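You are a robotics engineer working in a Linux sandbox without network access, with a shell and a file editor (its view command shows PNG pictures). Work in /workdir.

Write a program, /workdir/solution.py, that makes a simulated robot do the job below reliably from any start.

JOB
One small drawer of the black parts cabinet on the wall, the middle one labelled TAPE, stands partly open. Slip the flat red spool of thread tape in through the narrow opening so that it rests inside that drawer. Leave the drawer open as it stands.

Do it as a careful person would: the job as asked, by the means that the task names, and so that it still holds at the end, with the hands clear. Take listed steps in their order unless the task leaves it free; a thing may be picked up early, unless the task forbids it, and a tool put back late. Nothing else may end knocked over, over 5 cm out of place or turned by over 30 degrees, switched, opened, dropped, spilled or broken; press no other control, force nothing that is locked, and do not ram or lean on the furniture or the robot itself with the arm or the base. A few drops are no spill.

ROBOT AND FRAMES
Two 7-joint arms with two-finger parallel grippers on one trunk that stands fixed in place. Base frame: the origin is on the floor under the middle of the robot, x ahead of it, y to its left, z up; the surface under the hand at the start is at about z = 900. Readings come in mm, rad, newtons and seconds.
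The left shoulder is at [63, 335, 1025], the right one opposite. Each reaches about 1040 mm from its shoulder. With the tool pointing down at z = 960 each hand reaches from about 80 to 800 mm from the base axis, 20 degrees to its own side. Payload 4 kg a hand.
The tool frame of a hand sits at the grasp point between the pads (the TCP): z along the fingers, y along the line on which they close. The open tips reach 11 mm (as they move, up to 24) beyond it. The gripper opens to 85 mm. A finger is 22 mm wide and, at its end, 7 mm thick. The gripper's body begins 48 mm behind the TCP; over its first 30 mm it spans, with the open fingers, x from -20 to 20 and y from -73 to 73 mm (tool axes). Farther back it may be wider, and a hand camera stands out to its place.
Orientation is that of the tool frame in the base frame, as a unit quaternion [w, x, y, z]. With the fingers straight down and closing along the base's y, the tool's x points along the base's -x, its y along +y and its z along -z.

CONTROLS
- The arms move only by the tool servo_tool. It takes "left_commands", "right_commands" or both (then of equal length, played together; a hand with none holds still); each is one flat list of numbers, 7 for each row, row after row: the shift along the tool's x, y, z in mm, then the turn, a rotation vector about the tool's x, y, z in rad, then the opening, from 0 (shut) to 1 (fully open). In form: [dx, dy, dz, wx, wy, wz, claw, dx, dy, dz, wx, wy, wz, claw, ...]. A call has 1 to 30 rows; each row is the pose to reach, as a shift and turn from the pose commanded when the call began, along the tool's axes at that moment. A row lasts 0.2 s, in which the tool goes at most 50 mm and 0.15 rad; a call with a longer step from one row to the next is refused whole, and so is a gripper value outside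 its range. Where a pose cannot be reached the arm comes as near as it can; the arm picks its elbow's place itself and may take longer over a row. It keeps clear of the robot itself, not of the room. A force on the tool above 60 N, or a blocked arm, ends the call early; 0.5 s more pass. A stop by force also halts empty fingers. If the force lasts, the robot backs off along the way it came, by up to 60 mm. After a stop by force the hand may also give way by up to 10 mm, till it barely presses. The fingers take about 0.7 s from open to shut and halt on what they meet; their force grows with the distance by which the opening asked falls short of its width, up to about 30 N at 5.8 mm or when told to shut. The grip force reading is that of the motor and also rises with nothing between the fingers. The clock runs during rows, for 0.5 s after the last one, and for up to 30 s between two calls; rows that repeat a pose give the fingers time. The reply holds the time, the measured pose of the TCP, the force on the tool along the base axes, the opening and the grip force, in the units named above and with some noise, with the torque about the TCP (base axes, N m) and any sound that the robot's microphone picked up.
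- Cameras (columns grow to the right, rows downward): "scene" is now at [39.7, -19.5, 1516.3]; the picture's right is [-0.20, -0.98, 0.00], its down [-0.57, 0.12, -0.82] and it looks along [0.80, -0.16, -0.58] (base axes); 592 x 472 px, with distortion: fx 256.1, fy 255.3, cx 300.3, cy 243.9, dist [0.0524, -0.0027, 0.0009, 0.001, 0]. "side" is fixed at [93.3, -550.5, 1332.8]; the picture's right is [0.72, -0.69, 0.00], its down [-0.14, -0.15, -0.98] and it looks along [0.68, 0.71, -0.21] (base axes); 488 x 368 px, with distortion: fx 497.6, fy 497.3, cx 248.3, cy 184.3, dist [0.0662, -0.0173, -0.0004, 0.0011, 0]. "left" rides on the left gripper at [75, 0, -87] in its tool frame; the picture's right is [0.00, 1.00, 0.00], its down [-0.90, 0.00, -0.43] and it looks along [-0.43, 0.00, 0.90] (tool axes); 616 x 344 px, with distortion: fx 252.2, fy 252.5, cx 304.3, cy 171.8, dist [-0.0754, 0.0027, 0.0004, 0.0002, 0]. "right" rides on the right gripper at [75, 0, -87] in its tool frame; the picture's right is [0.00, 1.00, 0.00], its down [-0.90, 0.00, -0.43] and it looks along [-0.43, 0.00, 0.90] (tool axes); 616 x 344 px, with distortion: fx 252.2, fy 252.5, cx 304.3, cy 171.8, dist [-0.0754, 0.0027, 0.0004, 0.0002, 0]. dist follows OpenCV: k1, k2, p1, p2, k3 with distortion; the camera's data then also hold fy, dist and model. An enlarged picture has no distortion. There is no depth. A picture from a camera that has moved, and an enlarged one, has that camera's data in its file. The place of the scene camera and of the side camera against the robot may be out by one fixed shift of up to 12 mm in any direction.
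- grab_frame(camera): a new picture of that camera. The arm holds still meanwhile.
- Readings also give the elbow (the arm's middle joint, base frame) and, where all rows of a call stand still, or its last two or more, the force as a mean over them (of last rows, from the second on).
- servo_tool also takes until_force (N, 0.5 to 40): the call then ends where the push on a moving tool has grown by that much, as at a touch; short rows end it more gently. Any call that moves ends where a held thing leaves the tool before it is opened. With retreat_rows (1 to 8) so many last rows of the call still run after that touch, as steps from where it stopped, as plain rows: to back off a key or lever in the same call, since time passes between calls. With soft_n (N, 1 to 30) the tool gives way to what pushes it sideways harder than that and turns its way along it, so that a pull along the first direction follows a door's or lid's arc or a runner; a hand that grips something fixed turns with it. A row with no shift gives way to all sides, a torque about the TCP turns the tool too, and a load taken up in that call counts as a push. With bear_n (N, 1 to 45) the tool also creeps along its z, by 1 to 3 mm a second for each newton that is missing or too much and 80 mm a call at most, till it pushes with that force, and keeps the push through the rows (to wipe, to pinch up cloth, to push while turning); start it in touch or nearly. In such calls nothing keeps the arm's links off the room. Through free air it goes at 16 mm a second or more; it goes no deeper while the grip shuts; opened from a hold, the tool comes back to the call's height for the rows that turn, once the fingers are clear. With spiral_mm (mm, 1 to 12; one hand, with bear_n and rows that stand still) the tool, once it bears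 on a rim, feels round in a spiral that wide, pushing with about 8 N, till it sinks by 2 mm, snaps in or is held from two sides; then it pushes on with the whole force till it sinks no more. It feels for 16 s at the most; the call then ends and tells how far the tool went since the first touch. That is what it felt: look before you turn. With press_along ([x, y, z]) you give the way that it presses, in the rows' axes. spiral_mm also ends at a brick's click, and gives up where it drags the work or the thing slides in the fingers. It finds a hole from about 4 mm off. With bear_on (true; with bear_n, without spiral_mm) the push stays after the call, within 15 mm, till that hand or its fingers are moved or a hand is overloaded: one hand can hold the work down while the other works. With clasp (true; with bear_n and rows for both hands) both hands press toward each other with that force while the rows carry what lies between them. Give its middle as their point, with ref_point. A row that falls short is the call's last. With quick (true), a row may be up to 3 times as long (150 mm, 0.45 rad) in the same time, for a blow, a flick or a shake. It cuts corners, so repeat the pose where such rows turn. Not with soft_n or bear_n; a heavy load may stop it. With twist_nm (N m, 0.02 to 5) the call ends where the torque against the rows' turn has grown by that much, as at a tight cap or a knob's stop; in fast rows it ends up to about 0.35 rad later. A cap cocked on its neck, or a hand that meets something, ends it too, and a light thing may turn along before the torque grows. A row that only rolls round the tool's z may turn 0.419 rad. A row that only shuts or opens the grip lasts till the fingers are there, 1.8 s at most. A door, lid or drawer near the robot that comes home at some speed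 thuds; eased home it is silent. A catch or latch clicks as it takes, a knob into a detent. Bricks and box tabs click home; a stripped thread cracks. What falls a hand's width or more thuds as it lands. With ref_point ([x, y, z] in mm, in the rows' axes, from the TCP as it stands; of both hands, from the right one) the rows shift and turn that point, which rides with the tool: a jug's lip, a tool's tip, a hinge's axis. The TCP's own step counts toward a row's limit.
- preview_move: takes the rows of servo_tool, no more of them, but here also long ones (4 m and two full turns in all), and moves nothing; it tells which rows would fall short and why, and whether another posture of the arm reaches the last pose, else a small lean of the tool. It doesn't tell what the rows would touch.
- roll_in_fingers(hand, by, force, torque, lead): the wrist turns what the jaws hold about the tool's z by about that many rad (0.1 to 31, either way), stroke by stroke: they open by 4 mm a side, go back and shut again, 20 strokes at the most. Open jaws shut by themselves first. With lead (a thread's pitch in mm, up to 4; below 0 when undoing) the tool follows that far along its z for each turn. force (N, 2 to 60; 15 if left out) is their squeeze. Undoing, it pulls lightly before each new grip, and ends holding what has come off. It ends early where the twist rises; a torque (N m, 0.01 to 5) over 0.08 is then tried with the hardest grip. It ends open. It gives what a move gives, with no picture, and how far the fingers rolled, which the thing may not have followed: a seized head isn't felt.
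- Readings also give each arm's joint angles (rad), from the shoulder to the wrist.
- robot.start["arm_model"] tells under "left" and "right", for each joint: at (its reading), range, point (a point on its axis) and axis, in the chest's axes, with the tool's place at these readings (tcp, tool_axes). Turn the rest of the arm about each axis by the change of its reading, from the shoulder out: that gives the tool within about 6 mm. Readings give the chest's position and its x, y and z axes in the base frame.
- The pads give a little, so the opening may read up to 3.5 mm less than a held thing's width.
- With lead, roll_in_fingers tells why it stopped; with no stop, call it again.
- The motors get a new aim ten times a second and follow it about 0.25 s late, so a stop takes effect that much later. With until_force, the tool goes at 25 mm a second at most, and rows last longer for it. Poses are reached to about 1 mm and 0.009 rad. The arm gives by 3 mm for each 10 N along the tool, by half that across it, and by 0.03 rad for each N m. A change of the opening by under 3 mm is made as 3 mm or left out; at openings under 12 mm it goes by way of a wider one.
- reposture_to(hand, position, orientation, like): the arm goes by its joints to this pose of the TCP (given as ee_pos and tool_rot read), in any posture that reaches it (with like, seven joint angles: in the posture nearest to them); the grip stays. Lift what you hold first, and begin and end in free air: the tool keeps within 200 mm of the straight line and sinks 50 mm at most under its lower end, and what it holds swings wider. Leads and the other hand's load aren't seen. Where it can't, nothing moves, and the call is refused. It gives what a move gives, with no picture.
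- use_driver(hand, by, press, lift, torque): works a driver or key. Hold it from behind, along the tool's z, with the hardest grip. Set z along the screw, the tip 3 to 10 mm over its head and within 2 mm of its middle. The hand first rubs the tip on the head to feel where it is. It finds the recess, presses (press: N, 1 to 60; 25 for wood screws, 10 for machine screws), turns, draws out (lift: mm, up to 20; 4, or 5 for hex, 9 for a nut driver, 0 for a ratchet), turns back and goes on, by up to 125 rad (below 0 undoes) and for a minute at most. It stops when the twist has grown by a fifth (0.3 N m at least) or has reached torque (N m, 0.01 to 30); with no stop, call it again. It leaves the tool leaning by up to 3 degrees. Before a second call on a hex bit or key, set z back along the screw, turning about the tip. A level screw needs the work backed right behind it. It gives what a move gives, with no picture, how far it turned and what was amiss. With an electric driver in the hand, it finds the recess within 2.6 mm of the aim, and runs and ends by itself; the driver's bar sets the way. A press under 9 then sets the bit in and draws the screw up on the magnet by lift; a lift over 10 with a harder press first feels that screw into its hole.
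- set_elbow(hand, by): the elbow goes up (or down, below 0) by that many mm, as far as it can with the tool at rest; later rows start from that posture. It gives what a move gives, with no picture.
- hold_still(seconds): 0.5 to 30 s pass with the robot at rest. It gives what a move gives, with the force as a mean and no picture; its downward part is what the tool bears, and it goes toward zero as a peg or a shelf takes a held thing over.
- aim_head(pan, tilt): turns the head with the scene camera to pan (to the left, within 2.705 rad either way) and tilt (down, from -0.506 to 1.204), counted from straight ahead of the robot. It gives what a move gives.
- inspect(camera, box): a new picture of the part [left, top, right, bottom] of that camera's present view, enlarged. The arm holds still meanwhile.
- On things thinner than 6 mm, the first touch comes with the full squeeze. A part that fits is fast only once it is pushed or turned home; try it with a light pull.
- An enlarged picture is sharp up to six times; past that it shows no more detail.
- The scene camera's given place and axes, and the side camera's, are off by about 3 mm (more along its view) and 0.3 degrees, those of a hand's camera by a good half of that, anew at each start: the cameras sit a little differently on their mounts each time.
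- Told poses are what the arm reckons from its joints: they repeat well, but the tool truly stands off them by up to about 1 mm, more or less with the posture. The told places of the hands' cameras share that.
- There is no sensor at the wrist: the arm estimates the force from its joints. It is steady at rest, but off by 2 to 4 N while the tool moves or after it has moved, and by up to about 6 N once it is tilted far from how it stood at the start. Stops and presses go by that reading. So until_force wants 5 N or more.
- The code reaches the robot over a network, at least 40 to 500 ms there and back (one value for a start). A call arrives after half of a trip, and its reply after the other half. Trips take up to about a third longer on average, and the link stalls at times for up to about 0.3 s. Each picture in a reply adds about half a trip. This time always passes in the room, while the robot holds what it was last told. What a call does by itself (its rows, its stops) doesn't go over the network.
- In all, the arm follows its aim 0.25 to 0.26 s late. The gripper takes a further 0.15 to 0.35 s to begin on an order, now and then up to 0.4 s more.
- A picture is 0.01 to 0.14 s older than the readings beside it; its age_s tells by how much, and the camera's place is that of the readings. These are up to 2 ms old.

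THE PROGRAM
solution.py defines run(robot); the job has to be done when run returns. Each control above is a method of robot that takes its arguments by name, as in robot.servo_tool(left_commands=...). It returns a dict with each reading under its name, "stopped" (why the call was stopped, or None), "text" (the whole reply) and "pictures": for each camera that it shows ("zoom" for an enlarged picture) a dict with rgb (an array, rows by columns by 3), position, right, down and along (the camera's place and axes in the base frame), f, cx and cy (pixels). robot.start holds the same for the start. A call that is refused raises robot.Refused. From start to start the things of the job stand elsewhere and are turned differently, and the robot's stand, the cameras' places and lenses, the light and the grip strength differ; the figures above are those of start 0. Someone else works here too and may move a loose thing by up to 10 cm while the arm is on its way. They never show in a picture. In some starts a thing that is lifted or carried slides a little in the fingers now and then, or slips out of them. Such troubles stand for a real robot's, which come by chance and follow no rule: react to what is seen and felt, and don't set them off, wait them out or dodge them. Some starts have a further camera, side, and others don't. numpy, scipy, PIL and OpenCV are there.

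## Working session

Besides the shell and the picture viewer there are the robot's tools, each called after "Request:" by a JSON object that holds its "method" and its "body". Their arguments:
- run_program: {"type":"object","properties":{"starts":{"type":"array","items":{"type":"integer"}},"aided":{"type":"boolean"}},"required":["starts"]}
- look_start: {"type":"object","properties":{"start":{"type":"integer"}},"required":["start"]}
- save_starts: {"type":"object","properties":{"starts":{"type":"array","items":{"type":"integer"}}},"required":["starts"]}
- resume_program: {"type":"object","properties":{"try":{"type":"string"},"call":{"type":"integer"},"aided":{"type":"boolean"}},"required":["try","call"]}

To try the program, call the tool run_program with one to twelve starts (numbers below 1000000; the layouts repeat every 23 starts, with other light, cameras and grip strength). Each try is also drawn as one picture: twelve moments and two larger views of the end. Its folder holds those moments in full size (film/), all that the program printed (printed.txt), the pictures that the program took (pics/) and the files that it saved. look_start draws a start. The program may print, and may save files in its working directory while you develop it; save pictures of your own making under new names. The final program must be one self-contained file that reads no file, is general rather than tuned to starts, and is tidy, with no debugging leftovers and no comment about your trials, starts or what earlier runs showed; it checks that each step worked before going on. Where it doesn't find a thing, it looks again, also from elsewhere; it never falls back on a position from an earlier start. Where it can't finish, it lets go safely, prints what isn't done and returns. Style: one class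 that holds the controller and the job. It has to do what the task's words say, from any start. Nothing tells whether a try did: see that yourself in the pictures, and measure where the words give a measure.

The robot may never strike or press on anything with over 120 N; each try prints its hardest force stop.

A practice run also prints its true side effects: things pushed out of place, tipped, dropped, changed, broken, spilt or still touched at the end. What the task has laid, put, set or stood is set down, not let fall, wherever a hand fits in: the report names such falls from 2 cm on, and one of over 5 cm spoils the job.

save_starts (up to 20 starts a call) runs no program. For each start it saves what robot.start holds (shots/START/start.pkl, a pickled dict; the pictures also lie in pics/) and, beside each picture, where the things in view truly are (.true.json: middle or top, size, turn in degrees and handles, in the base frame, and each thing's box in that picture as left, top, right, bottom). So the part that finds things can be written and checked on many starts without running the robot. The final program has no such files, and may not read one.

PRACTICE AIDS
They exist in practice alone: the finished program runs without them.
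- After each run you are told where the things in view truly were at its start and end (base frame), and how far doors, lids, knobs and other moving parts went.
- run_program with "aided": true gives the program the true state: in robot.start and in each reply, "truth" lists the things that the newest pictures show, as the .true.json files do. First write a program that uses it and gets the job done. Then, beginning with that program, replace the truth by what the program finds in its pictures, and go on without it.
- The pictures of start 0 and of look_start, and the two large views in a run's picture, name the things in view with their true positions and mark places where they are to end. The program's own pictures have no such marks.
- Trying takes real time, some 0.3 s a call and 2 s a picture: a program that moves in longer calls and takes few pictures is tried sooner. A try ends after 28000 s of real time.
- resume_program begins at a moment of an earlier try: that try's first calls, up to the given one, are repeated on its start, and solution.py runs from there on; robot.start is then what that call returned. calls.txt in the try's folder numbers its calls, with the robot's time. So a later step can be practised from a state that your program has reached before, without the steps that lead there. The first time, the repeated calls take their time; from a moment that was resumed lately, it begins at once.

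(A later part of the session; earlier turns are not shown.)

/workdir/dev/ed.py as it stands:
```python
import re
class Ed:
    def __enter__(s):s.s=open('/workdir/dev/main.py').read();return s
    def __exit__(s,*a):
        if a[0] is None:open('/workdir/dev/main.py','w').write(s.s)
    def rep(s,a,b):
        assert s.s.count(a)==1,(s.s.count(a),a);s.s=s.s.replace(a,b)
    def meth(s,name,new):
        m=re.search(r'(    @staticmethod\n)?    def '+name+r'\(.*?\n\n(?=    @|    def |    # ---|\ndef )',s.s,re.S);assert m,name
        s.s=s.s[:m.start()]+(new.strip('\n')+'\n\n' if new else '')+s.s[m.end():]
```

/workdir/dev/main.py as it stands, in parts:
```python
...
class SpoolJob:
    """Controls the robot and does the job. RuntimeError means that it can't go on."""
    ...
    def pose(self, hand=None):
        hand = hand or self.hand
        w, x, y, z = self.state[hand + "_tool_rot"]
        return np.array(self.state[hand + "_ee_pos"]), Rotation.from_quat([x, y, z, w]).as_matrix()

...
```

```bash
cd /workdir/dev; python3 - <<'E'
from ed import Ed
with Ed() as e:
    e.rep("np.log(patch.astype(np.float32) + 25)","np.log(patch.astype(np.float32) + 70)")
    e.rep("45, 90, L2gradient","24, 48, L2gradient")
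E
cat > dbg.py <<'E'


# ---- development logger
import time as _t
np.set_printoptions(precision=1,suppress=True,linewidth=220)
def _f(v):
    if isinstance(v,dict):return 'pic'
    if callable(v):return 'fn'
    if isinstance(v,np.ndarray):
        if v.shape==(3,3):return 'ypr'+str(Rotation.from_matrix(v@np.array([[0,0,1.],[0,-1,0],[1,0,0]])).as_euler('ZYX',degrees=True).round())
        if v.shape==(3,) and abs(np.linalg.norm(v)-1)<1e-3:return 'ax'+str((v*100).round())
        return str(v) if v.size<8 else 'arr'
    if isinstance(v,(tuple,list)):return '('+','.join(_f(x) for x in v)+')'
    if isinstance(v,float):return '%.2f'%v
    return str(v)
class Spy:
    def __init__(s,r):s.r=r;s.start=r.start;s.Refused=r.Refused;s.truth=None
    def __getattr__(s,n):
        def f(**k):
            r=getattr(s.r,n)(**k)
            t=[t for t in r.pop('truth',None) or [] if t['name']=='thread tape spool']
            if n in('grab_frame',):s.truth=(t[0]['centre'],t[0]['tilt']) if t else None
            if n=='servo_tool':
                x=[l for l in r['text'].split('\n') if not l.startswith(('left','right','chest','head','clock'))]
                if x or r['stopped']:_L('   !!',r['stopped'],x)
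            return r
        return f
def _L(*a):
    with open('log.txt','a') as f:print(*a,file=f)
def _wrap(n):
    f=getattr(SpoolJob,n)
    def g(s,*a,**k):
        t=_t.process_time()
        if n in('pick','place','lay_down','lower_in','spool_in_drawer'):_L('>>',n)
        if n=='fit_spool':s._fits=[]
        r=f(s,*a,**k)
        if n=='fit_rims':s._fits.append(r[0]);return r
        x=''
        h=k.get('hand') or s.hand
        if n=='move':x='err %s F %s q %s el %s op %s'%(s.pose(h)[0]-a[0][0],s.state[h+'_contact_force'],np.array(s.state[h+'_joint angles']),np.array(s.state[h+'_elbow']).round(),s.state[h+'_opening'])
        if n=='fit_spool':x='fit %s n %d true %s'%(_f(float(min(s._fits,default=9))),len(s._fits),s.robot.truth)
        if n=='calibrate_camera':x=s.camera_error
        if n=='grip':x=s.state[h+'_opening'],s.state[h+'_grasp_force'],s.state[h+'_contact_force']
        if n=='check_hold':x=_f(s.held)
        if n=='find_cabinet':x=_f(s.cabinet[0])
        _L('%5.1f'%s.state['clock'],n,_f(a) if n in('move','grip') else '','->',_f(r) if n!='plan_release' else _f((r[0] and r[0][-1],float(r[1]))),x,'cpu %.1f'%(_t.process_time()-t) if _t.process_time()-t>.5 else '')
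        return r
    setattr(SpoolJob,n,g)
for _n in 'move grip calibrate_camera find_cabinet fit_cabinet fit_drawer spool_guesses fit_spool fit_rims check_hold spool_in_drawer plan_grasp plan_rest_spot plan_release pick place lay_down lower_in'.split():_wrap(_n)
def run(robot):
    SpoolJob(Spy(robot)).run()
E
cd ..; python3 dev/t9.py | grep -v '^   ' | tail -8; cat dev/main.py dev/dbg.py > solution.py
```

```text
007 (array([-0.5, -0.2, -1.2]), array([-0. , -0.1, 89.9])) 0.15 120
009 (array([-0.7, -0.1, -0.9]), array([ 0.8, -0.1, 89.2])) 0.14 2
011 (array([-0.7, -0.1, -0.5]), array([ 0.8,  0.3, 89.1])) 0.13 2
015 (array([-0.8,  0.1, -0.4]), array([ 0.8,  0.2, 89.2])) 0.12 2
020 (array([-0.3,  0.1, -1.3]), array([ 0.8,  0.1, 89.1])) 0.13 2
029 (array([-0.5,  0.2, -1.4]), array([-36.8, -17.2,  48.1])) 0.13 38
035 (array([ 0.1,  0.3, -1.4]), array([-1.1, -0.5, 88.8])) 0.14 2
043 (array([ 3.6,  1.5, -5. ]), array([-2. , -0.4, 87.9])) 0.23 2
```

Request:
{"method": "run_program", "body": {"starts": [9,10], "aided": true}}

```text
start 9: the program ran to its end; ended at 71 s after 45 calls; force stops 0; side effects: none; picture: runs/006_start9/film.png
truly, at the start (base frame, mm): thread tape spool middle [548.0, 1.0, 907.0], turned 9.0 degrees; tape drawer tray top [853.0, -46.0, 1095.0], turned -90.0 degrees; scrubbing brush middle [510.0, -147.0, 942.0], turned -87.0 degrees; toothbrush middle [585.0, -180.0, 908.0], turned -86.0 degrees; rag middle [592.0, 254.0, 912.0], its own corners [[609.0, 289.0, 903.0], [738.0, 221.0, 903.0], [503.0, 124.0, 907.0], [493.0, 377.0, 908.0]], 63% lying open
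truly, at the end (base frame, mm): thread tape spool middle [848.0, -44.0, 1102.0], turned -44.0 degrees; tape drawer tray top [853.0, -46.0, 1095.0], turned -90.0 degrees; scrubbing brush middle [510.0, -147.0, 942.0], turned -87.0 degrees; toothbrush middle [585.0, -180.0, 908.0], turned -86.0 degrees; rag middle [592.0, 254.0, 912.0], its own corners [[609.0, 289.0, 903.0], [738.0, 221.0, 903.0], [503.0, 124.0, 907.0], [493.0, 377.0, 908.0]], 63% lying open; sink stopper middle [675.0, -215.0, 913.0], turned -90.0 degrees; sponge middle [665.0, -110.0, 916.0]
truly, parts that move: tape drawer slides from 0 (shut) to 115 (open) mm: 95 at the start, 95 to 95 on the way, 95 at the end; o-rings drawer slides from 0 (shut) to 115 (open) mm: 0 at the start, 0 to 0 on the way, 0 at the end; washers drawer slides from 0 (shut) to 115 (open) mm: 0 at the start, 0 to 0 on the way, 0 at the end; aerators drawer slides from 0 (shut) to 115 (open) mm: 0 at the start, 0 to 0 on the way, 0 at the end; screws drawer slides from 0 (shut) to 115 (open) mm: 0 at the start, 0 to 0 on the way, 0 at the end; elbows drawer slides from 0 (shut) to 115 (open) mm: 0 at the start, 0 to 0 on the way, 0 at the end; soap dispenser pump slides from 0 (shut) to 13 (open) mm: -0 at the start, -0 to -0 on the way, -0 at the end; seats drawer slides from 0 (shut) to 115 (open) mm: 0 at the start, 0 to 0 on the way, 0 at the end
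solution.py:956: UserWarning: Gimbal lock detected. Setting third angle to zero since it is not possible to uniquely determine all angles.
  if isinstance(v,(tuple,list)):return '('+','.join(_f(x) for x in v)+')'
Done: the spool rests in the TAPE drawer, which stands open as it did.

start 10: the program ran to its end; ended at 80 s after 47 calls; force stops 0; side effects: thread tape spool was let fall 3 cm into its place; picture: runs/006_start10/film.png
truly, at the start (base frame, mm): thread tape spool middle [840.0, 72.0, 907.0], turned -144.0 degrees; tape drawer tray top [953.0, -46.0, 1095.0], turned -90.0 degrees; scrubbing brush middle [610.0, -147.0, 942.0], turned -87.0 degrees
truly, at the end (base frame, mm): thread tape spool middle [972.0, -40.0, 1102.0], turned -160.0 degrees; tape drawer tray top [953.0, -46.0, 1095.0], turned -90.0 degrees; scrubbing brush middle [610.0, -147.0, 942.0], turned -87.0 degrees; toothbrush middle [685.0, -180.0, 908.0], turned -86.0 degrees
truly, parts that move: tape drawer slides from 0 (shut) to 115 (open) mm: 95 at the start, 95 to 95 on the way, 95 at the end; o-rings drawer slides from 0 (shut) to 115 (open) mm: 0 at the start, 0 to 0 on the way, 0 at the end; washers drawer slides from 0 (shut) to 115 (open) mm: 0 at the start, 0 to 0 on the way, 0 at the end; aerators drawer slides from 0 (shut) to 115 (open) mm: 0 at the start, 0 to 0 on the way, 0 at the end; screws drawer slides from 0 (shut) to 115 (open) mm: -0 at the start, -0 to -0 on the way, -0 at the end; elbows drawer slides from 0 (shut) to 115 (open) mm: 0 at the start, 0 to 0 on the way, 0 at the end; seats drawer slides from 0 (shut) to 115 (open) mm: 0 at the start, 0 to 0 on the way, 0 at the end; soap dispenser pump slides from 0 (shut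) to 13 (open) mm: -0 at the start, -0 to -0 on the way, -0 at the end
solution.py:956: UserWarning: Gimbal lock detected. Setting third angle to zero since it is not possible to uniquely determine all angles.
  if isinstance(v,(tuple,list)):return '('+','.join(_f(x) for x in v)+')'
Done: the spool rests in the TAPE drawer, which stands open as it did.
```

```bash
cd /workdir; sed -i 's/^import time as _t/import time as _t, warnings; warnings.filterwarnings("ignore",message="Gimbal")/' dev/dbg.py; cut -c1-230 runs/006_start10/log.txt; grep -v move runs/006_start9/log.txt | cut -c1-200
```

```text
  2.3 move (([ 382.9  318.  1254. ],ypr[-144.   90.    0.])) -> True err [-0.4 -0.1  0. ] F [-0.3, 0.5, -0.1] q [ 0.2  0.1  0.2  1.1 -0.   2.   2.5] el [  91.  330. 1444.] op 85.1 
  4.8 move (([ 382.7 -317.8 1254.3],ypr[144.  90.   0.])) -> True err [-0.1 -0.4 -0.4] F [1.1, 0.3, -0.7] q [ 0.2  0.1  0.2  1.1 -0.   2.   2.5] el [  91. -330. 1444.] op 85.1 
  4.8 find_cabinet  -> None [ 991.8  -51.  1094. ] cpu 0.8
 11.1 move (([ 412.6 -318.2 1253.9],ypr[-117.   90.  172.])) -> True err [0.2 0.3 0.2] F [0.1, -0.6, -0.4] q [ 0.2  0.2  0.2  1.  -0.   2.   1.3] el [ 126. -321. 1440.] op 85.1 
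 14.8 move (([ 482.6 -318.2 1253.9],ypr[ 0. 65.  0.])) -> True err [-0.4  0.4  0.4] F [1.1, 0.1, -0.9] q [ 0.3 -0.   0.2  1.3  0.   1.4 -0. ] el [  49. -339. 1445.] op 85.1 
 18.4 move (([ 708.7  -46.8 1243.1],ypr[ 5. 25.  0.])) -> True err [-0.   0.6 -0.5] F [4.0, 1.2, 1.0] q [ 0.8  0.3  0.2  1.4  0.8  0.5 -1. ] el [ 166. -236. 1421.] op 85.1 
 18.4 calibrate_camera  -> True [-0.1 -0.9  2.7] 
 20.4 move (([ 738.7  -46.8 1232.3],ypr[ 5. 25.  0.])) -> True err [ 0.2 -0.5  0.7] F [4.6, 0.0, 0.9] q [ 0.7  0.4  0.2  1.3  0.8  0.5 -1. ] el [ 190. -228. 1412.] op 85.1 
 20.4 fit_cabinet  -> ([ 983.3  -46.  1094.2],ypr[180. -90.   0.])  
 20.4 fit_drawer  -> 94.50  
 22.9 move (([ 780.2  -41.1 1214.5],ypr[ 5. 25.  0.])) -> True err [-0.  -0.1 -0.8] F [4.3, -0.2, 0.2] q [ 0.7  0.5  0.2  1.2  0.8  0.5 -1. ] el [ 225. -209. 1392.] op 85.1 
 22.9 fit_cabinet  -> ([ 983.3  -46.1 1094.5],ypr[180. -90.   0.])  
 22.9 fit_drawer  -> 94.50  
>> pick
 22.9 spool_guesses  -> ([852.1  68.3 907.5])  
 26.8 move (([ 752.    17.3 1101.5],ypr[27. 60. -0.])) -> True err [-0.3 -0.4  0.3] F [1.3, -0.2, -0.6] q [ 0.4  0.9 -0.3  0.5  0.3  1.3 -0.1] el [ 357. -220. 1302.] op 85.1 
 26.8 fit_spool  -> ([841.6  73.3 900.3],ax[ -2.  -1. 100.]) fit 0.27 n 2 true ([840.0, 72.0, 907.0], 0) 
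 26.8 fit_spool  -> ([840.5  72.  904.7],ax[ -1.  -0. 100.]) fit 0.13 n 2 true ([840.0, 72.0, 907.0], 0) 
 26.8 plan_grasp  -> ([835.2  69.2 921.9],ypr[28. 55. -0.])  
 26.8 plan_rest_spot  -> [724.6  40.9 904.7]  
 30.4 move (([ 789.5   45.3 1005.6],ypr[28. 55. -0.])) -> True err [-0.4 -0.4  0.1] F [1.9, 0.2, -0.5] q [ 0.4  0.9 -0.3  0.7  0.3  0.9 -0.1] el [ 374. -215. 1281.] op 67.3 
 32.1 move (([820.   61.2 956.4],ypr[28. 55. -0.])) -> True err [ 0.8  0.1 -0.1] F [2.3, 0.2, -0.1] q [ 0.4  1.1 -0.3  0.6  0.3  0.9 -0.1] el [ 401. -195. 1230.] op 67.3 
 32.1 fit_spool  -> ([840.   72.1 905. ],ax[ -1.   1. 100.]) fit 0.23 n 2 true ([840.0, 72.0, 907.0], 0) 
 32.1 fit_spool  -> ([839.9  71.8 905.4],ax[  1.   1. 100.]) fit 0.12 n 2 true ([840.0, 72.0, 907.0], 0) 
 35.1 move (([827.   65.1 939.9],ypr[28. 55. -0.])) -> True err [-0.2  0.2  0.2] F [3.0, 0.9, -1.1] q [ 0.4  1.1 -0.3  0.6  0.3  0.9 -0.1] el [ 407. -189. 1217.] op 67.3 
 37.4 move (([834.6  69.  922.6],ypr[28. 55. -0.])) -> True err [-0.   0.2 -0.3] F [2.6, 0.8, -0.2] q [ 0.4  1.2 -0.3  0.5  0.3  0.9 -0.1] el [ 415. -182. 1196.] op 67.3 
 37.4 fit_spool  -> ([839.5  72.  905.6],ax[ -0.  -2. 100.]) fit 0.17 n 2 true ([840.0, 72.0, 907.0], 0) 
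 40.2 grip (45.00) -> None (53.3, 27.2, [2.6, 0.6, -0.2]) 
 42.4 move (([819.4  61.1 957.2],ypr[28. 55. -0.])) -> True err [-0.3 -0.5  0.3] F [2.2, 0.4, -1.3] q [ 0.4  1.1 -0.3  0.6  0.3  0.9 -0.1] el [ 401. -195. 1231.] op 53.3 
 42.4 fit_spool  -> ([824.2  64.1 939.8],ax[ -2.  -0. 100.]) fit 0.25 n 2 true ([824.0, 64.0, 942.0], 0) 
 42.4 fit_spool  -> ([824.2  63.9 940.2],ax[ -2.  -0. 100.]) fit 0.20 n 2 true ([824.0, 64.0, 942.0], 0) 
 42.4 check_hold  -> True ([-4.9 -0.5 17.6],ax[ 55.  -1. -83.]) 
 42.4 pick  -> True  cpu 0.7
>> place
 42.4 plan_release  -> (([ 951.7  -51.9 1143.4],ypr[21. 32. 12.]),17.19)  cpu 2.3
 47.5 move (([789.1  60.7 957.5],ypr[28. 55.  0.])) -> True err [-0.   0.2 -0.3] F [2.8, 0.7, -1.6] q [ 0.4  1.  -0.3  0.8  0.3  0.8 -0.2] el [ 381. -202. 1265.] op 53.3 
 50.4 move (([ 788.8  -51.6 1202.7],ypr[21. 28. 10.])) -> True err [-0.4  0.6  0.2] F [4.5, 0.2, -1.3] q [ 0.3  0.5 -0.2  1.2  0.3  0.3 -0.4] el [ 254. -285. 1395.] op 53.3 
 51.8 move (([ 806.7  -51.6 1202.7],ypr[21. 28. 10.])) -> True err [-0.6 -0.8 -0.3] F [4.0, 0.1, -0.2] q [ 0.2  0.5 -0.2  1.2  0.3  0.4 -0.4] el [ 270. -286. 1387.] op 53.3 
 54.2 move (([ 906.7  -51.8 1202.7],ypr[21. 28. 10.])) -> True err [-0.   0.3 -0. ] F [4.3, -1.0, -1.1] q [ 0.2  0.8 -0.3  0.6  0.3  0.6 -0.2] el [ 365. -271. 1309.] op 53.3 
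 54.2 fit_spool  -> ([ 918.4  -45.9 1189.8],ax[-42. -25.  87.]) fit 0.22 n 2 true ([918.0, -46.0, 1191.0], 28) 
 54.2 fit_spool  -> ([ 918.3  -46.1 1190. ],ax[-41. -25.  88.]) fit 0.18 n 2 true ([918.0, -46.0, 1191.0], 28) 
 54.2 check_hold  -> True ([-5.3 -0.1 17.2],ax[ 56.  -1. -83.]) 
>> lower_in
 58.9 move (([ 934.3  -58.7 1155.1],ypr[21. 32. 12.])) -> True err [ 0.1  0.5 -0.3] F [3.9, -0.8, -0.8] q [ 0.2  1.  -0.3  0.4  0.2  0.7 -0.2] el [ 401. -265. 1262.] op 53.3 
 58.9 fit_spool  -> ([ 945.4  -52.4 1141.5],ax[-36. -24.  90.]) fit 0.24 n 2 true ([945.0, -53.0, 1143.0], 25) 
 58.9 fit_spool  -> ([ 945.3  -52.5 1141.8],ax[-35. -25.  90.]) fit 0.18 n 2 true ([945.0, -53.0, 1143.0], 25) 
 58.9 check_hold  -> True ([-4.7 -0.3 17.3],ax[ 56.  -1. -83.]) 
 62.3 move (([ 947.8  -53.5 1146.1],ypr[21. 32. 12.])) -> True err [ 0.  -0.  -0.5] F [4.7, 0.3, -0.3] q [ 0.2  1.1 -0.3  0.3  0.2  0.8 -0.1] el [ 418. -251. 1231.] op 53.3 
 64.1 move (([ 951.7  -51.9 1143.4],ypr[21. 32. 12.])) -> True err [-0.3  0.2  0.5] F [3.3, 0.8, -1.9] q [ 0.2  1.1 -0.3  0.2  0.2  0.8 -0.1] el [ 421. -247. 1224.] op 53.3 
 66.4 grip (61.00) -> None (61.0, 0.1, [3.6, 0.6, -1.7]) 
 68.5 move (([ 934.3  -58.7 1155.1],ypr[21. 32. 12.])) -> True err [0.1 0.  0.2] F [4.1, 0.9, -0.5] q [ 0.2  1.  -0.3  0.4  0.2  0.7 -0.2] el [ 401. -265. 1263.] op 61.0 
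 70.9 move (([ 906.7  -51.8 1202.7],ypr[21. 28. 10.])) -> True err [ 0.2 -0.6 -0.2] F [4.9, -0.5, -1.3] q [ 0.2  0.8 -0.3  0.6  0.3  0.6 -0.2] el [ 364. -270. 1309.] op 61.0 
 70.9 lower_in  -> True  
 70.9 place  -> None  cpu 2.6
>> spool_in_drawer
 72.5 move (([ 888.8  -45.9 1216. ],ypr[18. 25. -0.])) -> True err [-0.5  0.7  0.2] F [4.5, 0.2, -0.3] q [ 0.3  0.7 -0.2  0.8  0.3  0.5 -0.2] el [ 337. -264. 1334.] op 61.0 
 72.5 fit_spool  -> ([ 975.5  -39.  1096. ],ax[ -3.  -1. 100.]) fit 0.18 n 2 true ([972.0, -40.0, 1102.0], 0) 
 72.5 fit_spool  -> ([ 973.4  -39.9 1099.2],ax[ -1.  -0. 100.]) fit 0.12 n 2 true ([972.0, -40.0, 1102.0], 0) 
 72.5 spool_in_drawer  -> True  
 75.9 move (([ 780.3  -41.3 1214.7],ypr[ 5. 25.  0.])) -> True err [ 0.   0.4 -0.1] F [4.9, -0.5, -1.0] q [ 0.7  0.5  0.3  1.2  0.6  0.4 -0.9] el [ 218. -197. 1391.] op 61.0 
 75.9 fit_drawer  -> 95.25  
 80.2 move (([ 482.6 -318.2 1253.9],ypr[ 0. 65.  0.])) -> True err [ 0.5 -0.7 -0.5] F [2.4, -0.4, -0.6] q [ 0.2 -0.   0.2  1.3  0.   1.4 -0. ] el [  52. -338. 1445.] op 61.0 
  4.3 find_cabinet  -> None [ 880.  -45. 1100.] cpu 0.8
 16.9 calibrate_camera  -> True [ 1.1 -1.6 -3.4] 
 18.7 fit_cabinet  -> ([ 881.4  -42.1 1096. ],ypr[180. -90.   0.])  
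 18.7 fit_drawer  -> 94.25  
 21.0 fit_cabinet  -> ([ 881.1  -42.4 1095.7],ypr[180. -90.   0.])  
 21.0 fit_drawer  -> 94.50  
>> pick
 21.0 spool_guesses  -> ([549.5   1.9 907.5])  
 25.1 fit_spool  -> ([547.8   3.2 904. ],ax[  0.  -3. 100.]) fit 0.22 n 2 true ([548.0, 1.0, 907.0], 0) 
 25.1 fit_spool  -> ([547.7   2.3 906.5],ax[  1.  -0. 100.]) fit 0.15 n 2 true ([548.0, 1.0, 907.0], 0) 
 25.1 plan_grasp  -> ([550.7   4.4 922. ],ypr[35. 85. -0.])  
 25.1 plan_rest_spot  -> [547.7   2.3 906.5]  
 29.7 fit_spool  -> ([547.4   2.8 906.9],ax[  1.   1. 100.]) fit 0.17 n 2 true ([548.0, 1.0, 907.0], 0) 
 29.7 fit_spool  -> ([547.4   2.5 907.1],ax[  1.   0. 100.]) fit 0.17 n 2 true ([548.0, 1.0, 907.0], 0) 
 34.6 fit_spool  -> ([547.7   3.  907.2],ax[  0.   0. 100.]) fit 0.13 n 2 true ([548.0, 1.0, 907.0], 0) 
 37.3 grip (45.00) -> None (54.0, 22.6, [0.1, -0.7, 0.7]) 
 39.2 fit_spool  -> ([544.4   0.8 946.4],ax[  1.   1. 100.]) fit 0.17 n 2 true ([545.0, -1.0, 947.0], 0) 
 39.2 fit_spool  -> ([544.6   0.6 946.8],ax[  0.   0. 100.]) fit 0.15 n 2 true ([545.0, -1.0, 947.0], 0) 
 39.2 check_hold  -> True ([-5.5  0.3 15.4],ax[   9.   -0. -100.]) 
 39.2 pick  -> True  cpu 0.6
>> place
 39.2 plan_release  -> (([ 843.2  -44.4 1133.6],ypr[16. 50.  9.]),1.00)  cpu 0.6
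 45.9 fit_spool  -> ([ 803.8  -41.8 1194.2],ax[-59. -17.  79.]) fit 0.16 n 2 true ([805.0, -44.0, 1194.0], 39) 
 45.9 fit_spool  -> ([ 803.7  -42.  1194.3],ax[-60. -16.  79.]) fit 0.13 n 2 true ([805.0, -44.0, 1194.0], 39) 
 45.9 check_hold  -> True ([-6.1  0.2 14.6],ax[ 10.  -0. -99.]) 
>> lower_in
 50.5 fit_spool  -> ([ 833.8  -45.5 1135.9],ax[-55. -17.  82.]) fit 0.15 n 2 true ([835.0, -48.0, 1136.0], 35) 
 50.5 fit_spool  -> ([ 834.1  -45.7 1134.9],ax[-54. -16.  82.]) fit 0.13 n 2 true ([835.0, -48.0, 1136.0], 35) 
 50.5 check_hold  -> True ([-6.7 -0.8 15.5],ax[   9.    0. -100.]) 
 57.6 grip (61.00) -> None (61.5, 0.0, [1.0, 0.8, 0.2]) 
 62.2 lower_in  -> True  
 62.2 place  -> None  cpu 0.8
>> spool_in_drawer
 64.2 fit_spool  -> ([ 847.8  -40.6 1100.3],ax[ -2.  -1. 100.]) fit 0.18 n 2 true ([848.0, -44.0, 1102.0], 0) 
 64.2 fit_spool  -> ([ 847.2  -41.3 1101.3],ax[ -1.  -1. 100.]) fit 0.13 n 2 true ([848.0, -44.0, 1102.0], 0) 
 64.2 spool_in_drawer  -> True  
 67.2 fit_drawer  -> 94.50  
```

```bash
cd /workdir; wc -l dev/main.py; sed -n 1,480p dev/main.py
```

```text
943 dev/main.py
"""Lay the red spool of thread tape in the part-open TAPE drawer of the wall cabinet.

The hand grips the spool across its diameter, reaches over the drawer's tall front at a
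slant, and lets go as near the drawer's floor as its reach and its own shape allow.

Lengths are in mm, angles in degrees unless named otherwise. A pose is (position, axes).
The cabinet frame has its origin in the cabinet's face, at the middle of the TAPE
drawer's floor, with x into the cabinet and z up.
"""
import itertools

import cv2
import numpy as np
from scipy.ndimage import map_coordinates
from scipy.optimize import least_squares
from scipy.spatial import cKDTree
from scipy.spatial.transform import Rotation

UP = np.array([0.0, 0.0, 1.0])
COUNTER_Z = 900.0

SPOOL_RADIUS = 27.0
SPOOL_HALF = 7.5                    # half of its thickness
HOLE_RADIUS = 12.5

CABINET_HALF_WIDTH = 215.0
CABINET_BOTTOM, CABINET_TOP = -82.0, 142.0
DRAWER_PITCH = (140.0, 72.0)        # from drawer to drawer: sideways, upward
DRAWER_DEPTH = 165.0
DRAWER_HALF_WIDTH = 62.0            # inside
DRAWER_TRAVEL = 115.0
FRONT_HALF_WIDTH = 67.0
FRONT_HEIGHT = 61.5
SIDE_HEIGHT = 36.0
KNOB_Z, KNOB_RADIUS, KNOB_LENGTH = 26.5, 12.0, 24.0
LABEL_Z = 50.3
LABEL_HALF = (32.5, 7.0)
LETTERING_HALF = (17.5, 4.8)        # of the word TAPE

CAMERA_IN_TOOL = np.array([75.0, 0.0, -87.0])
CAMERA_TILT = 25.5                  # of the hand camera, toward the fingers
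PAD_HALF = 11.0
FULL_OPENING = 85.0
APPROACH_OPENING, HOLD_OPENING, RELEASE_OPENING = 67.0, 45.0, 61.0

STEEPEST_GRASP = 85
DRAWER_MARGIN = 3.5                 # kept between the hand and the drawer
GENTLE_GAP = 19.0                   # under the spool at release; over it, grip anew
LARGEST_GAP = 35.0
ATTEMPTS = 12


class SpoolJob:
    """Controls the robot and does the job. RuntimeError means that it can't go on."""

    def __init__(self, robot):
        self.robot = robot
        self.state = dict(robot.start)
        self.hand = "right"
        self.opening = FULL_OPENING
        self.home = None                    # pose of the working hand, out of the way
        self.camera_error = np.zeros(3)     # of the working hand's camera, in its own axes
        self.cabinet = None                 # pose of the cabinet frame
        self.drawer_out = DRAWER_TRAVEL     # how far the drawer stands open
        self.held = None                    # the spool's middle and axis in the tool frame
        self.rest_spot = None               # free place where the spool can be laid down
        self.regrips = 0

    # ------------------------------------------------------------------ geometry

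    @staticmethod
    def unit(v):
        return v / np.linalg.norm(v, axis=-1, keepdims=True)

    @staticmethod
    def turn(axis, angle):
        return Rotation.from_euler(axis, angle, degrees=True).as_matrix()

    def tool_axes(self, pitch, yaw, roll=0.0):
        """Fingers toward yaw and pitch below level, with the camera on top."""
        level = np.array([[0.0, 0.0, 1.0], [0.0, -1.0, 0.0], [1.0, 0.0, 0.0]])
        return self.turn("ZYX", [yaw, pitch, roll]) @ level

    @staticmethod
    def between(a, b, share):
        turn = Rotation.from_matrix(a[1].T @ b[1]).as_rotvec()
        return a[0] + share * (b[0] - a[0]), a[1] @ Rotation.from_rotvec(share * turn).as_matrix()

    @staticmethod
    def backed(pose, distance):
        return pose[0] - distance * pose[1][:, 2], pose[1]

    @staticmethod
    def placed(points, pose):
        return np.asarray(points, float) @ pose[1].T + pose[0]

    @staticmethod
    def local(points, pose):
        return (points - pose[0]) @ pose[1]

    def axes_about(self, axis):
        side = self.unit(np.cross(axis, np.eye(3)[np.argmin(np.abs(axis))]))
        return np.column_stack([side, np.cross(axis, side), axis])

    @staticmethod
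    def rings(radius, levels, count=60):
        angles = np.linspace(0, 2 * np.pi, count, endpoint=False)
        return np.array([[radius * np.cos(a), radius * np.sin(a), z]
                         for z in levels for a in angles])

    @staticmethod
    def box_edges(low, high):
        ticks = [np.linspace(a, b, int((b - a) / 3) + 2) for a, b in zip(low, high)]
        grid = np.stack(np.meshgrid(*ticks), -1).reshape(-1, 3)
        return grid[((grid == low) | (grid == high)).sum(1) >= 2]

    def link_edges(self, a, b, half_width):
        """Outline of a finger link that runs from (y, z) = a to b."""
        spine = np.linspace([0, *a], [0, *b], 14)
        ends = self.rings(6.5, (-half_width, half_width), 6)[:, [2, 0, 1]]
        return (spine[:, None] + ends).reshape(-1, 3)

    @staticmethod
    def tip_reach(opening):
        """How far the fingertips reach beyond the TCP; they swing on 57 mm links."""
        return np.sqrt(57.15 ** 2 - (opening / 2 - 5) ** 2) - 32.1

    def hand_points(self, opening):
        """Points that outline fingers, gripper, cameras and wrist, in the tool frame."""
        pad, tip = opening / 2, self.tip_reach(opening)
        knuckle = (62.0, -87.6 + 0.33 * (FULL_OPENING - opening))
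        finger = np.vstack([
            self.box_edges((-PAD_HALF, pad, tip - 37.5), (PAD_HALF, pad + 7.5, tip)),
            self.box_edges((-7.5, pad + 7.5, tip - 45), (7.5, pad + 13, tip - 7)),
            self.link_edges((12.7, -77), (pad + 7.7, tip - 45), 19.5),
            self.link_edges(knuckle, (pad + 25.5, tip - 51), 15)])
        return np.vstack([
            finger, finger * [1, -1, 1],
            self.box_edges((-19, -25, -84), (19, 25, -63)),
            self.box_edges((-27, -18, -90), (27, 18, -82)),
            self.box_edges((-51, -18.5, -121), (-30, 18.5, -84)),
            self.box_edges((62, -14, -118), (100, 14, -81)),
            self.box_edges((30, -47, -162), (82, 47, -135)),
            self.rings(38, (-103, -120, -140), 30),
            self.rings(48, range(-350, -160, 20), 20)])

    def spool_points(self, middle, axis):
        rims = self.rings(SPOOL_RADIUS, (-SPOOL_HALF, 0, SPOOL_HALF))
        return self.placed(rims, (middle, self.axes_about(axis)))

    def moving_points(self, opening):
        """The hand with what it holds."""
        load = [self.spool_points(*self.held)] if self.held else []
        return np.vstack([self.hand_points(opening)] + load)

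    def drawer_boxes(self):
        """Front, side walls and knob of the open drawer, in the cabinet frame."""
        front, inner = -self.drawer_out, DRAWER_HALF_WIDTH
        return np.array([
            [(front - 0.5, -FRONT_HALF_WIDTH, -4), (front + 3, FRONT_HALF_WIDTH, FRONT_HEIGHT)],
            [(front, inner, -4), (0, inner + 3, SIDE_HEIGHT)],
            [(front, -inner - 3, -4), (0, -inner, SIDE_HEIGHT)],
            self.knob_box(front, 0, 0)])

    @staticmethod
    def knob_box(x, column, row):
        middle = np.array([x, column * DRAWER_PITCH[0], row * DRAWER_PITCH[1] + KNOB_Z])
        return [middle - (KNOB_LENGTH, KNOB_RADIUS, KNOB_RADIUS),
                middle + (0, KNOB_RADIUS, KNOB_RADIUS)]

    def clearance(self, points):
        """Least distance from these points to the cabinet, its drawer and what stands on it."""
        half, depth, above = CABINET_HALF_WIDTH, DRAWER_DEPTH + 10, CABINET_TOP + 300
        boxes = np.vstack([self.drawer_boxes(), [
            [(-self.drawer_out, -DRAWER_HALF_WIDTH, -8), (0, DRAWER_HALF_WIDTH, -6)],
            [(0, -half, FRONT_HEIGHT + 1.5), (depth, half, above)],
            [(0, -half, CABINET_BOTTOM), (depth, half, -6)],
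            [(0, FRONT_HALF_WIDTH, -6), (depth, half, above)],
            [(0, -half, -6), (depth, -FRONT_HALF_WIDTH, above)]],
            [self.knob_box(0, *cell) for cell in self.shut_drawers()]])
        points = self.local(points, self.cabinet)
        apart = np.maximum(boxes[:, 0] - points.max(0), points.min(0) - boxes[:, 1]).max(1)
        least = 60.0
        for low, high in boxes[apart < least]:
            outside = np.maximum(np.maximum(low - points, points - high), 0)
            least = min(least, np.sqrt(np.einsum("ij,ij->i", outside, outside).min()))
        return least

    def path_clearance(self, poses, points, spacing):
        least = np.inf
        for a, b in zip(poses, poses[1:]):
            for share in np.linspace(0, 1, int(np.linalg.norm(b[0] - a[0]) / spacing) + 3):
                least = min(least, self.clearance(self.placed(points, self.between(a, b, share))))
        return least

    @staticmethod
    def shut_drawers():
        return [cell for cell in itertools.product((-1, 0, 1), repeat=2) if cell != (0, 0)]

    def shoulder(self, hand):
        chest = np.array(self.state["chest position"]), np.array(self.state["chest axes"]).T
        return self.placed(self.robot.start["arm_model"][hand]["point"][1], chest)

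    def heading(self, point):
        way = point - self.shoulder(self.hand)
        return np.degrees(np.arctan2(way[1], way[0]))

    def reachable(self, pose, spare=12.0):
        """Whether the wrist stays that much short of the outstretched arm's length."""
        model = self.robot.start["arm_model"][self.hand]
        joints = np.array([model["point"][1], model["point"][3], model["point"][5], model["tcp"]])
        upper_arm, forearm, hand = np.linalg.norm(np.diff(joints, axis=0), axis=1)
        wrist = self.backed(pose, hand)[0]
        return np.linalg.norm(wrist - self.shoulder(self.hand)) <= upper_arm + forearm - spare

    # ------------------------------------------------------------------ control

    def pose(self, hand=None):
        hand = hand or self.hand
        w, x, y, z = self.state[hand + "_tool_rot"]
        return np.array(self.state[hand + "_ee_pos"]), Rotation.from_quat([x, y, z, w]).as_matrix()

    def servo(self, steps, hand=None, **options):
        rows = [float(v) for step in steps for v in (*step, self.opening / FULL_OPENING)]
        options[(hand or self.hand) + "_commands"] = rows
        self.state.update(self.robot.servo_tool(**options))

    def move(self, goal, step=35.0, guard=None, hand=None):
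        """Go straight to a pose, step mm a row. Tells whether the hand got there."""
        start = self.pose(hand)
        shift = self.local(goal[0], start)
        turn = Rotation.from_matrix(start[1].T @ goal[1]).as_rotvec()
        count = int(max(np.linalg.norm(shift) / step, np.linalg.norm(turn) / 0.12)) + 1
        if count > 27:
            return (self.move(self.between(start, goal, 0.5), step, guard, hand)
                    and self.move(goal, step, guard, hand))
        shares = np.minimum((np.arange(count + 2) + 0.5) / count, 1)
        self.servo(np.outer(shares, [*shift, *turn]), hand,
                   **({"until_force": guard} if guard else {}))
        position, axes = self.pose(hand)
        return (not self.state["stopped"] and np.linalg.norm(position - goal[0]) < 4
                and Rotation.from_matrix(axes.T @ goal[1]).magnitude() < 0.04)

    def travel(self, goal):
        """Go to a pose through free air, drawing back from the cabinet as far as needed."""
        start, points = self.pose(), self.moving_points(self.opening)[::3]
        at_ends = min(self.clearance(self.placed(points, pose)) for pose in (start, goal))
        into = self.cabinet[1][:, 0]
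        depths = [pose[0] @ into for pose in (start, goal)]
        for back in range(0, 400, 30):
            limit = max(depths) - back
            detour = [(pose[0] - (depth - limit) * into, pose[1])
                      for pose, depth in zip((start, goal), depths) if depth > limit + 1]
            if self.path_clearance([start, *detour, goal], points, 15) >= min(25, 0.8 * at_ends):
                return all(self.move(pose) for pose in (*detour, goal))
        return False

    def grip(self, opening):
        self.opening = opening
        self.servo(np.zeros((5, 6)))

    def grips_spool(self):
        return abs(self.state[self.hand + "_opening"] - 2 * SPOOL_RADIUS + 1) < 4.5

    # ------------------------------------------------------------------ pictures

    def corrected(self, picture):
        position = picture["position"] + self.camera_axes(picture) @ self.camera_error
        return dict(picture, position=position)

    def look(self, camera=None):
        camera = camera or self.hand
        picture = self.robot.grab_frame(camera=camera)["pictures"][camera]
        return self.corrected(picture) if camera == self.hand else picture

    def look_closely(self, picture, middle):
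        """An enlarged picture of the spool that the hand's camera shows at middle."""
        size = np.array(picture["rgb"].shape[1::-1], float)
        radius = picture["f"] * SPOOL_RADIUS / ((middle - picture["position"]) @ picture["along"])
        half = size * np.clip(1.45 * radius / size[1], 0.1, 0.45)
        centre = np.clip(self.project(picture, middle), half, size - half)
        box = [float(v) for v in (*(centre - half), *(centre + half))]
        return self.corrected(self.robot.inspect(camera=self.hand, box=box)["pictures"]["zoom"])

    @staticmethod
    def camera_axes(picture):
        return np.column_stack([picture["right"], picture["down"], picture["along"]])

    @staticmethod
    def lens(picture):
        matrix = np.array([[picture["f"], 0, picture["cx"]],
                           [0, picture.get("fy", picture["f"]), picture["cy"]], [0, 0, 1]])
        return matrix, np.asarray(picture.get("dist", np.zeros(5)), float)

    def project(self, picture, points):
        matrix, (k1, k2, p1, p2, k3) = self.lens(picture)
        seen = self.local(points, (picture["position"], self.camera_axes(picture)))
        x, y = (np.clip(seen[..., i] / np.maximum(seen[..., 2], 1), -2, 2) for i in (0, 1))
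        r2 = x * x + y * y
        scale = 1 + r2 * (k1 + r2 * (k2 + r2 * k3)) + 2 * p1 * y + 2 * p2 * x
        bent = np.stack([x * scale + p2 * r2, y * scale + p1 * r2], -1)
        return bent * np.diag(matrix)[:2] + matrix[:2, 2]

    def rays(self, picture, pixels):
        pixels = np.asarray(pixels, float).reshape(-1, 1, 2)
        flat = cv2.undistortPoints(pixels, *self.lens(picture))[:, 0]
        return self.unit(np.column_stack([flat, np.ones(len(flat))]) @ self.camera_axes(picture).T)

    @staticmethod
    def grey(picture):
        return picture["rgb"].astype(np.float32).mean(2)

    @staticmethod
    def sample(image, pixels, **options):
        return map_coordinates(image, [pixels[..., 1], pixels[..., 0]], order=1, **options)

    def calibrate_camera(self):
        """Find how the hand's camera sits on its mount from the edges of the open pads."""
        self.camera_error = np.zeros(3)
        picture = self.look()
        pad, tip = self.state[self.hand + "_opening"] / 2, self.tip_reach(FULL_OPENING)
        corner = (PAD_HALF - 1.1, tip - 1.1)
        edges = [((corner[0], pad + 2.5, corner[1]), (corner[0], pad + 6, corner[1]), (1, 0, 0)),
                 ((6, pad, tip), (-6, pad, tip), (0, -1, 0)),
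                 ((-PAD_HALF, pad, tip - 7), (-PAD_HALF, pad, tip - 30), (0, -1, 0))]
        edges = np.array([np.array(edge) * [1, side, 1] for edge in edges for side in (1, -1)])
        points = np.linspace(edges[:, 0], edges[:, 1], 8, axis=1)
        grey = cv2.GaussianBlur(self.grey(picture), (0, 0), 0.7)

        def outline(error, outward=0.0):
            shifted = self.placed(points + outward * edges[:, 2:], self.pose())
            return self.project(picture, shifted - self.camera_axes(picture) @ error)

        error = np.zeros(3)
        for span in (10, 5, 3):
            pixels = outline(error)
            normals = self.unit(pixels[:, -1:] - pixels[:, :1])[..., ::-1] * [1, -1]
            normals = normals * np.sign(((outline(error, 1) - pixels) * normals).sum(-1))[..., None]
            offsets = np.arange(-span, span, 0.1)
            line = pixels + offsets[:, None, None, None] * normals
            rise = self.sample(grey, line + 0.75 * normals) - self.sample(grey, line - 0.75 * normals)
            found = pixels + offsets[rise.argmax(0)][..., None] * normals
            fit = least_squares(lambda e: ((outline(e) - found) * normals).sum(-1).ravel(),
                                error, loss="soft_l1", f_scale=0.3)
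            error = fit.x
        if np.percentile(np.abs(fit.fun), 80) > 0.8 or np.linalg.norm(error) > 12:
            return False
        self.camera_error = error
        return True

    # ------------------------------------------------------------------ the cabinet

    @staticmethod
    def face_grid(half_width, low, high, step):
        """Points of a cabinet's face, laid out as a picture taken from straight ahead."""
        y, z = np.meshgrid(np.arange(half_width, -half_width - step / 2, -step),
                           np.arange(high, low - step / 2, -step))
        return np.stack([np.zeros_like(y), y, z], -1)

    def cabinet_pattern(self, step):
        """The look of the cabinet's face: black frame, grey fronts, light labels and knobs."""
        grid = self.face_grid(CABINET_HALF_WIDTH + 10, CABINET_BOTTOM, CABINET_TOP + 10, 1.0)
        y, z = np.abs(grid[..., 1]), grid[..., 2]
        across = np.abs((y + DRAWER_PITCH[0] / 2) % DRAWER_PITCH[0] - DRAWER_PITCH[0] / 2)
        height = (z + 4) % DRAWER_PITCH[1] - 4
        pattern = np.full(y.shape, 0.1, np.float32)
        pattern[(across < FRONT_HALF_WIDTH - 2) & (height < FRONT_HEIGHT)] = 0.3
        pattern[(across < FRONT_HALF_WIDTH - 2) & (height < SIDE_HEIGHT)] = 0.45
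        pattern[(across < LABEL_HALF[0]) & (np.abs(height - LABEL_Z) < LABEL_HALF[1])] = 0.7
        pattern[np.hypot(across, height - KNOB_Z + KNOB_LENGTH / 2) < KNOB_RADIUS] = 0.7
        pattern[z > CABINET_TOP - 8] = 0.1
        pattern[y > CABINET_HALF_WIDTH] = 0.4
        pattern = cv2.GaussianBlur(pattern, (0, 0), 0.6 * step)
        return pattern[::step, ::step].copy(), grid[0, 0]

    def match_cabinet(self, picture, faces, half_width, half_height, step):
        """Seek the cabinet in each of these planes. Returns the best score and pose."""
        def detail(image):
            return image - cv2.GaussianBlur(image, (0, 0), 25 / step)

        pattern, corner = self.cabinet_pattern(step)
        pattern, grey = detail(pattern), self.grey(picture)
        grid = self.face_grid(half_width, -half_height, half_height, step)
        best = (-1.0, None)
        for face in faces:
            points = self.placed(grid, face)
            flat = self.sample(grey, self.project(picture, points), mode="mirror")
            scores = cv2.matchTemplate(detail(flat), pattern, cv2.TM_CCOEFF_NORMED)
            _, score, _, (column, row) = cv2.minMaxLoc(scores)
            if score > best[0]:
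                best = score, (points[row, column] - face[1] @ corner, face[1])
        return best

    def refine_cabinet(self, picture, rough):
        faces = [(self.placed([depth, 0, 30], rough), rough[1] @ self.turn("z", yaw))
                 for depth in range(-64, 65, 8) for yaw in range(-9, 10, 3)]
        return self.match_cabinet(picture, faces, 300.0, 200.0, 3)

    def find_cabinet(self):
        """Roughly, with the head's camera."""
        for pan, tilt in ((0.0, 0.5), (0.45, 0.4), (-0.45, 0.4), (0.0, 0.2)):
            self.robot.aim_head(pan=pan, tilt=tilt)
            picture = self.look("scene")
            faces = [(self.turn("z", yaw) @ [distance, 0, COUNTER_Z + 250], self.turn("z", yaw))
                     for distance in np.geomspace(600, 1250, 24) for yaw in range(-30, 31, 10)]
            _, rough = self.match_cabinet(picture, faces, 750.0, 300.0, 6)
            score, pose = self.refine_cabinet(picture, rough)
            if score > 0.45:
                self.cabinet = pose
                return
        raise RuntimeError("the parts cabinet was not found")

    def find_label(self, picture, cabinet, middle):
        """The pixel at the middle of a shut drawer's label that is expected at middle."""
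        step = 0.4
        points = self.placed(self.face_grid(50, -22, 22, step) + middle, cabinet)
        flat = self.sample(self.grey(picture), self.project(picture, points))
        flat = cv2.morphologyEx(flat, cv2.MORPH_CLOSE, np.ones((1, 31), np.uint8))
        size = np.array(LABEL_HALF) + 2.3
        grid = self.face_grid(size[0], -size[1], size[1], step)
        pattern = np.clip((LABEL_HALF - np.abs(grid[..., 1:])).min(-1), -0.8, 0.8)
        scores = cv2.matchTemplate(flat, pattern.astype(np.float32), cv2.TM_CCOEFF_NORMED)
        _, score, _, (column, row) = cv2.minMaxLoc(scores)
        if score < 0.6:
            return None
        return self.project(picture, points[row, column] - cabinet[1] @ grid[0, 0])

    def fit_cabinet(self, picture, cabinet):
        """The cabinet's pose from the labels of its shut drawers, or None."""
        def pose_of(v):
            return cabinet[0] + v[:3], cabinet[1] @ self.turn("z", v[3])

        labels = np.array([[0, column * DRAWER_PITCH[0], row * DRAWER_PITCH[1] + LABEL_Z]
                           for column, row in self.shut_drawers()])
        for _ in range(2):
            pixels = [self.find_label(picture, cabinet, label) for label in labels]
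            seen = labels[[pixel is not None for pixel in pixels]]
            pixels = np.array([pixel for pixel in pixels if pixel is not None])
            if len(seen) < 5:
                return None
            fit = least_squares(
                lambda v: (self.project(picture, self.placed(seen, pose_of(v))) - pixels).ravel(),
                np.zeros(4), loss="soft_l1", f_scale=0.4)
            cabinet = pose_of(fit.x)
        agreeing = np.linalg.norm(fit.fun.reshape(-1, 2), axis=1) < 1.5
        return cabinet if agreeing.sum() >= 5 else None

    def fit_drawer(self, picture):
        """How far the drawer stands open, from the lettering of its label, or None."""
        step = 0.4
        grid = self.face_grid(24, LABEL_Z - 7.6, LABEL_Z + 7.6, step)
        letters = np.clip((LETTERING_HALF - np.abs(grid[..., 1:] - (0, LABEL_Z))).min(-1), -0.7, 0.7)
        letters -= letters.mean()
        red = picture["rgb"][..., 0].astype(np.float32) + 1
        ink = 1 - red / cv2.morphologyEx(red, cv2.MORPH_CLOSE, np.ones((1, 21), np.uint8))
        outs = np.arange(30, DRAWER_TRAVEL + 8, 0.25)
        scores = [np.mean(letters * self.sample(ink, self.project(
            picture, self.placed(grid - (out, 0, 0), self.cabinet)))) for out in outs]
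        return float(outs[np.argmax(scores)]) if max(scores) > 0.03 else None

    def cabinet_view(self, distance, aside=0.0):
        """A pose from which the hand's camera sees all labels and into the drawer."""
        camera = self.placed([-distance, aside, 135 + 0.36 * distance], self.cabinet)
        into = self.cabinet[1][:, 0]
        facing = np.degrees(np.arctan2(into[1], into[0]))
        axes = self.tool_axes(25, facing + 0.3 * (self.heading(self.cabinet[0]) - facing))
        return camera - axes @ CAMERA_IN_TOOL, axes

    def measure_cabinet(self):
        """Exactly, with the hand's camera: two views in a row have to agree."""
        last = None
        for view in ((300, 0), (250, 0), (270, -35), (270, 35), (330, 0), (240, 0)):
            self.travel(self.cabinet_view(*view))
            picture = self.look()
            pose = (self.fit_cabinet(picture, self.cabinet)
                    or self.fit_cabinet(picture, self.refine_cabinet(picture, self.cabinet)[1]))
            if pose is None:
                continue
            self.cabinet = pose
            out = self.fit_drawer(picture)
```

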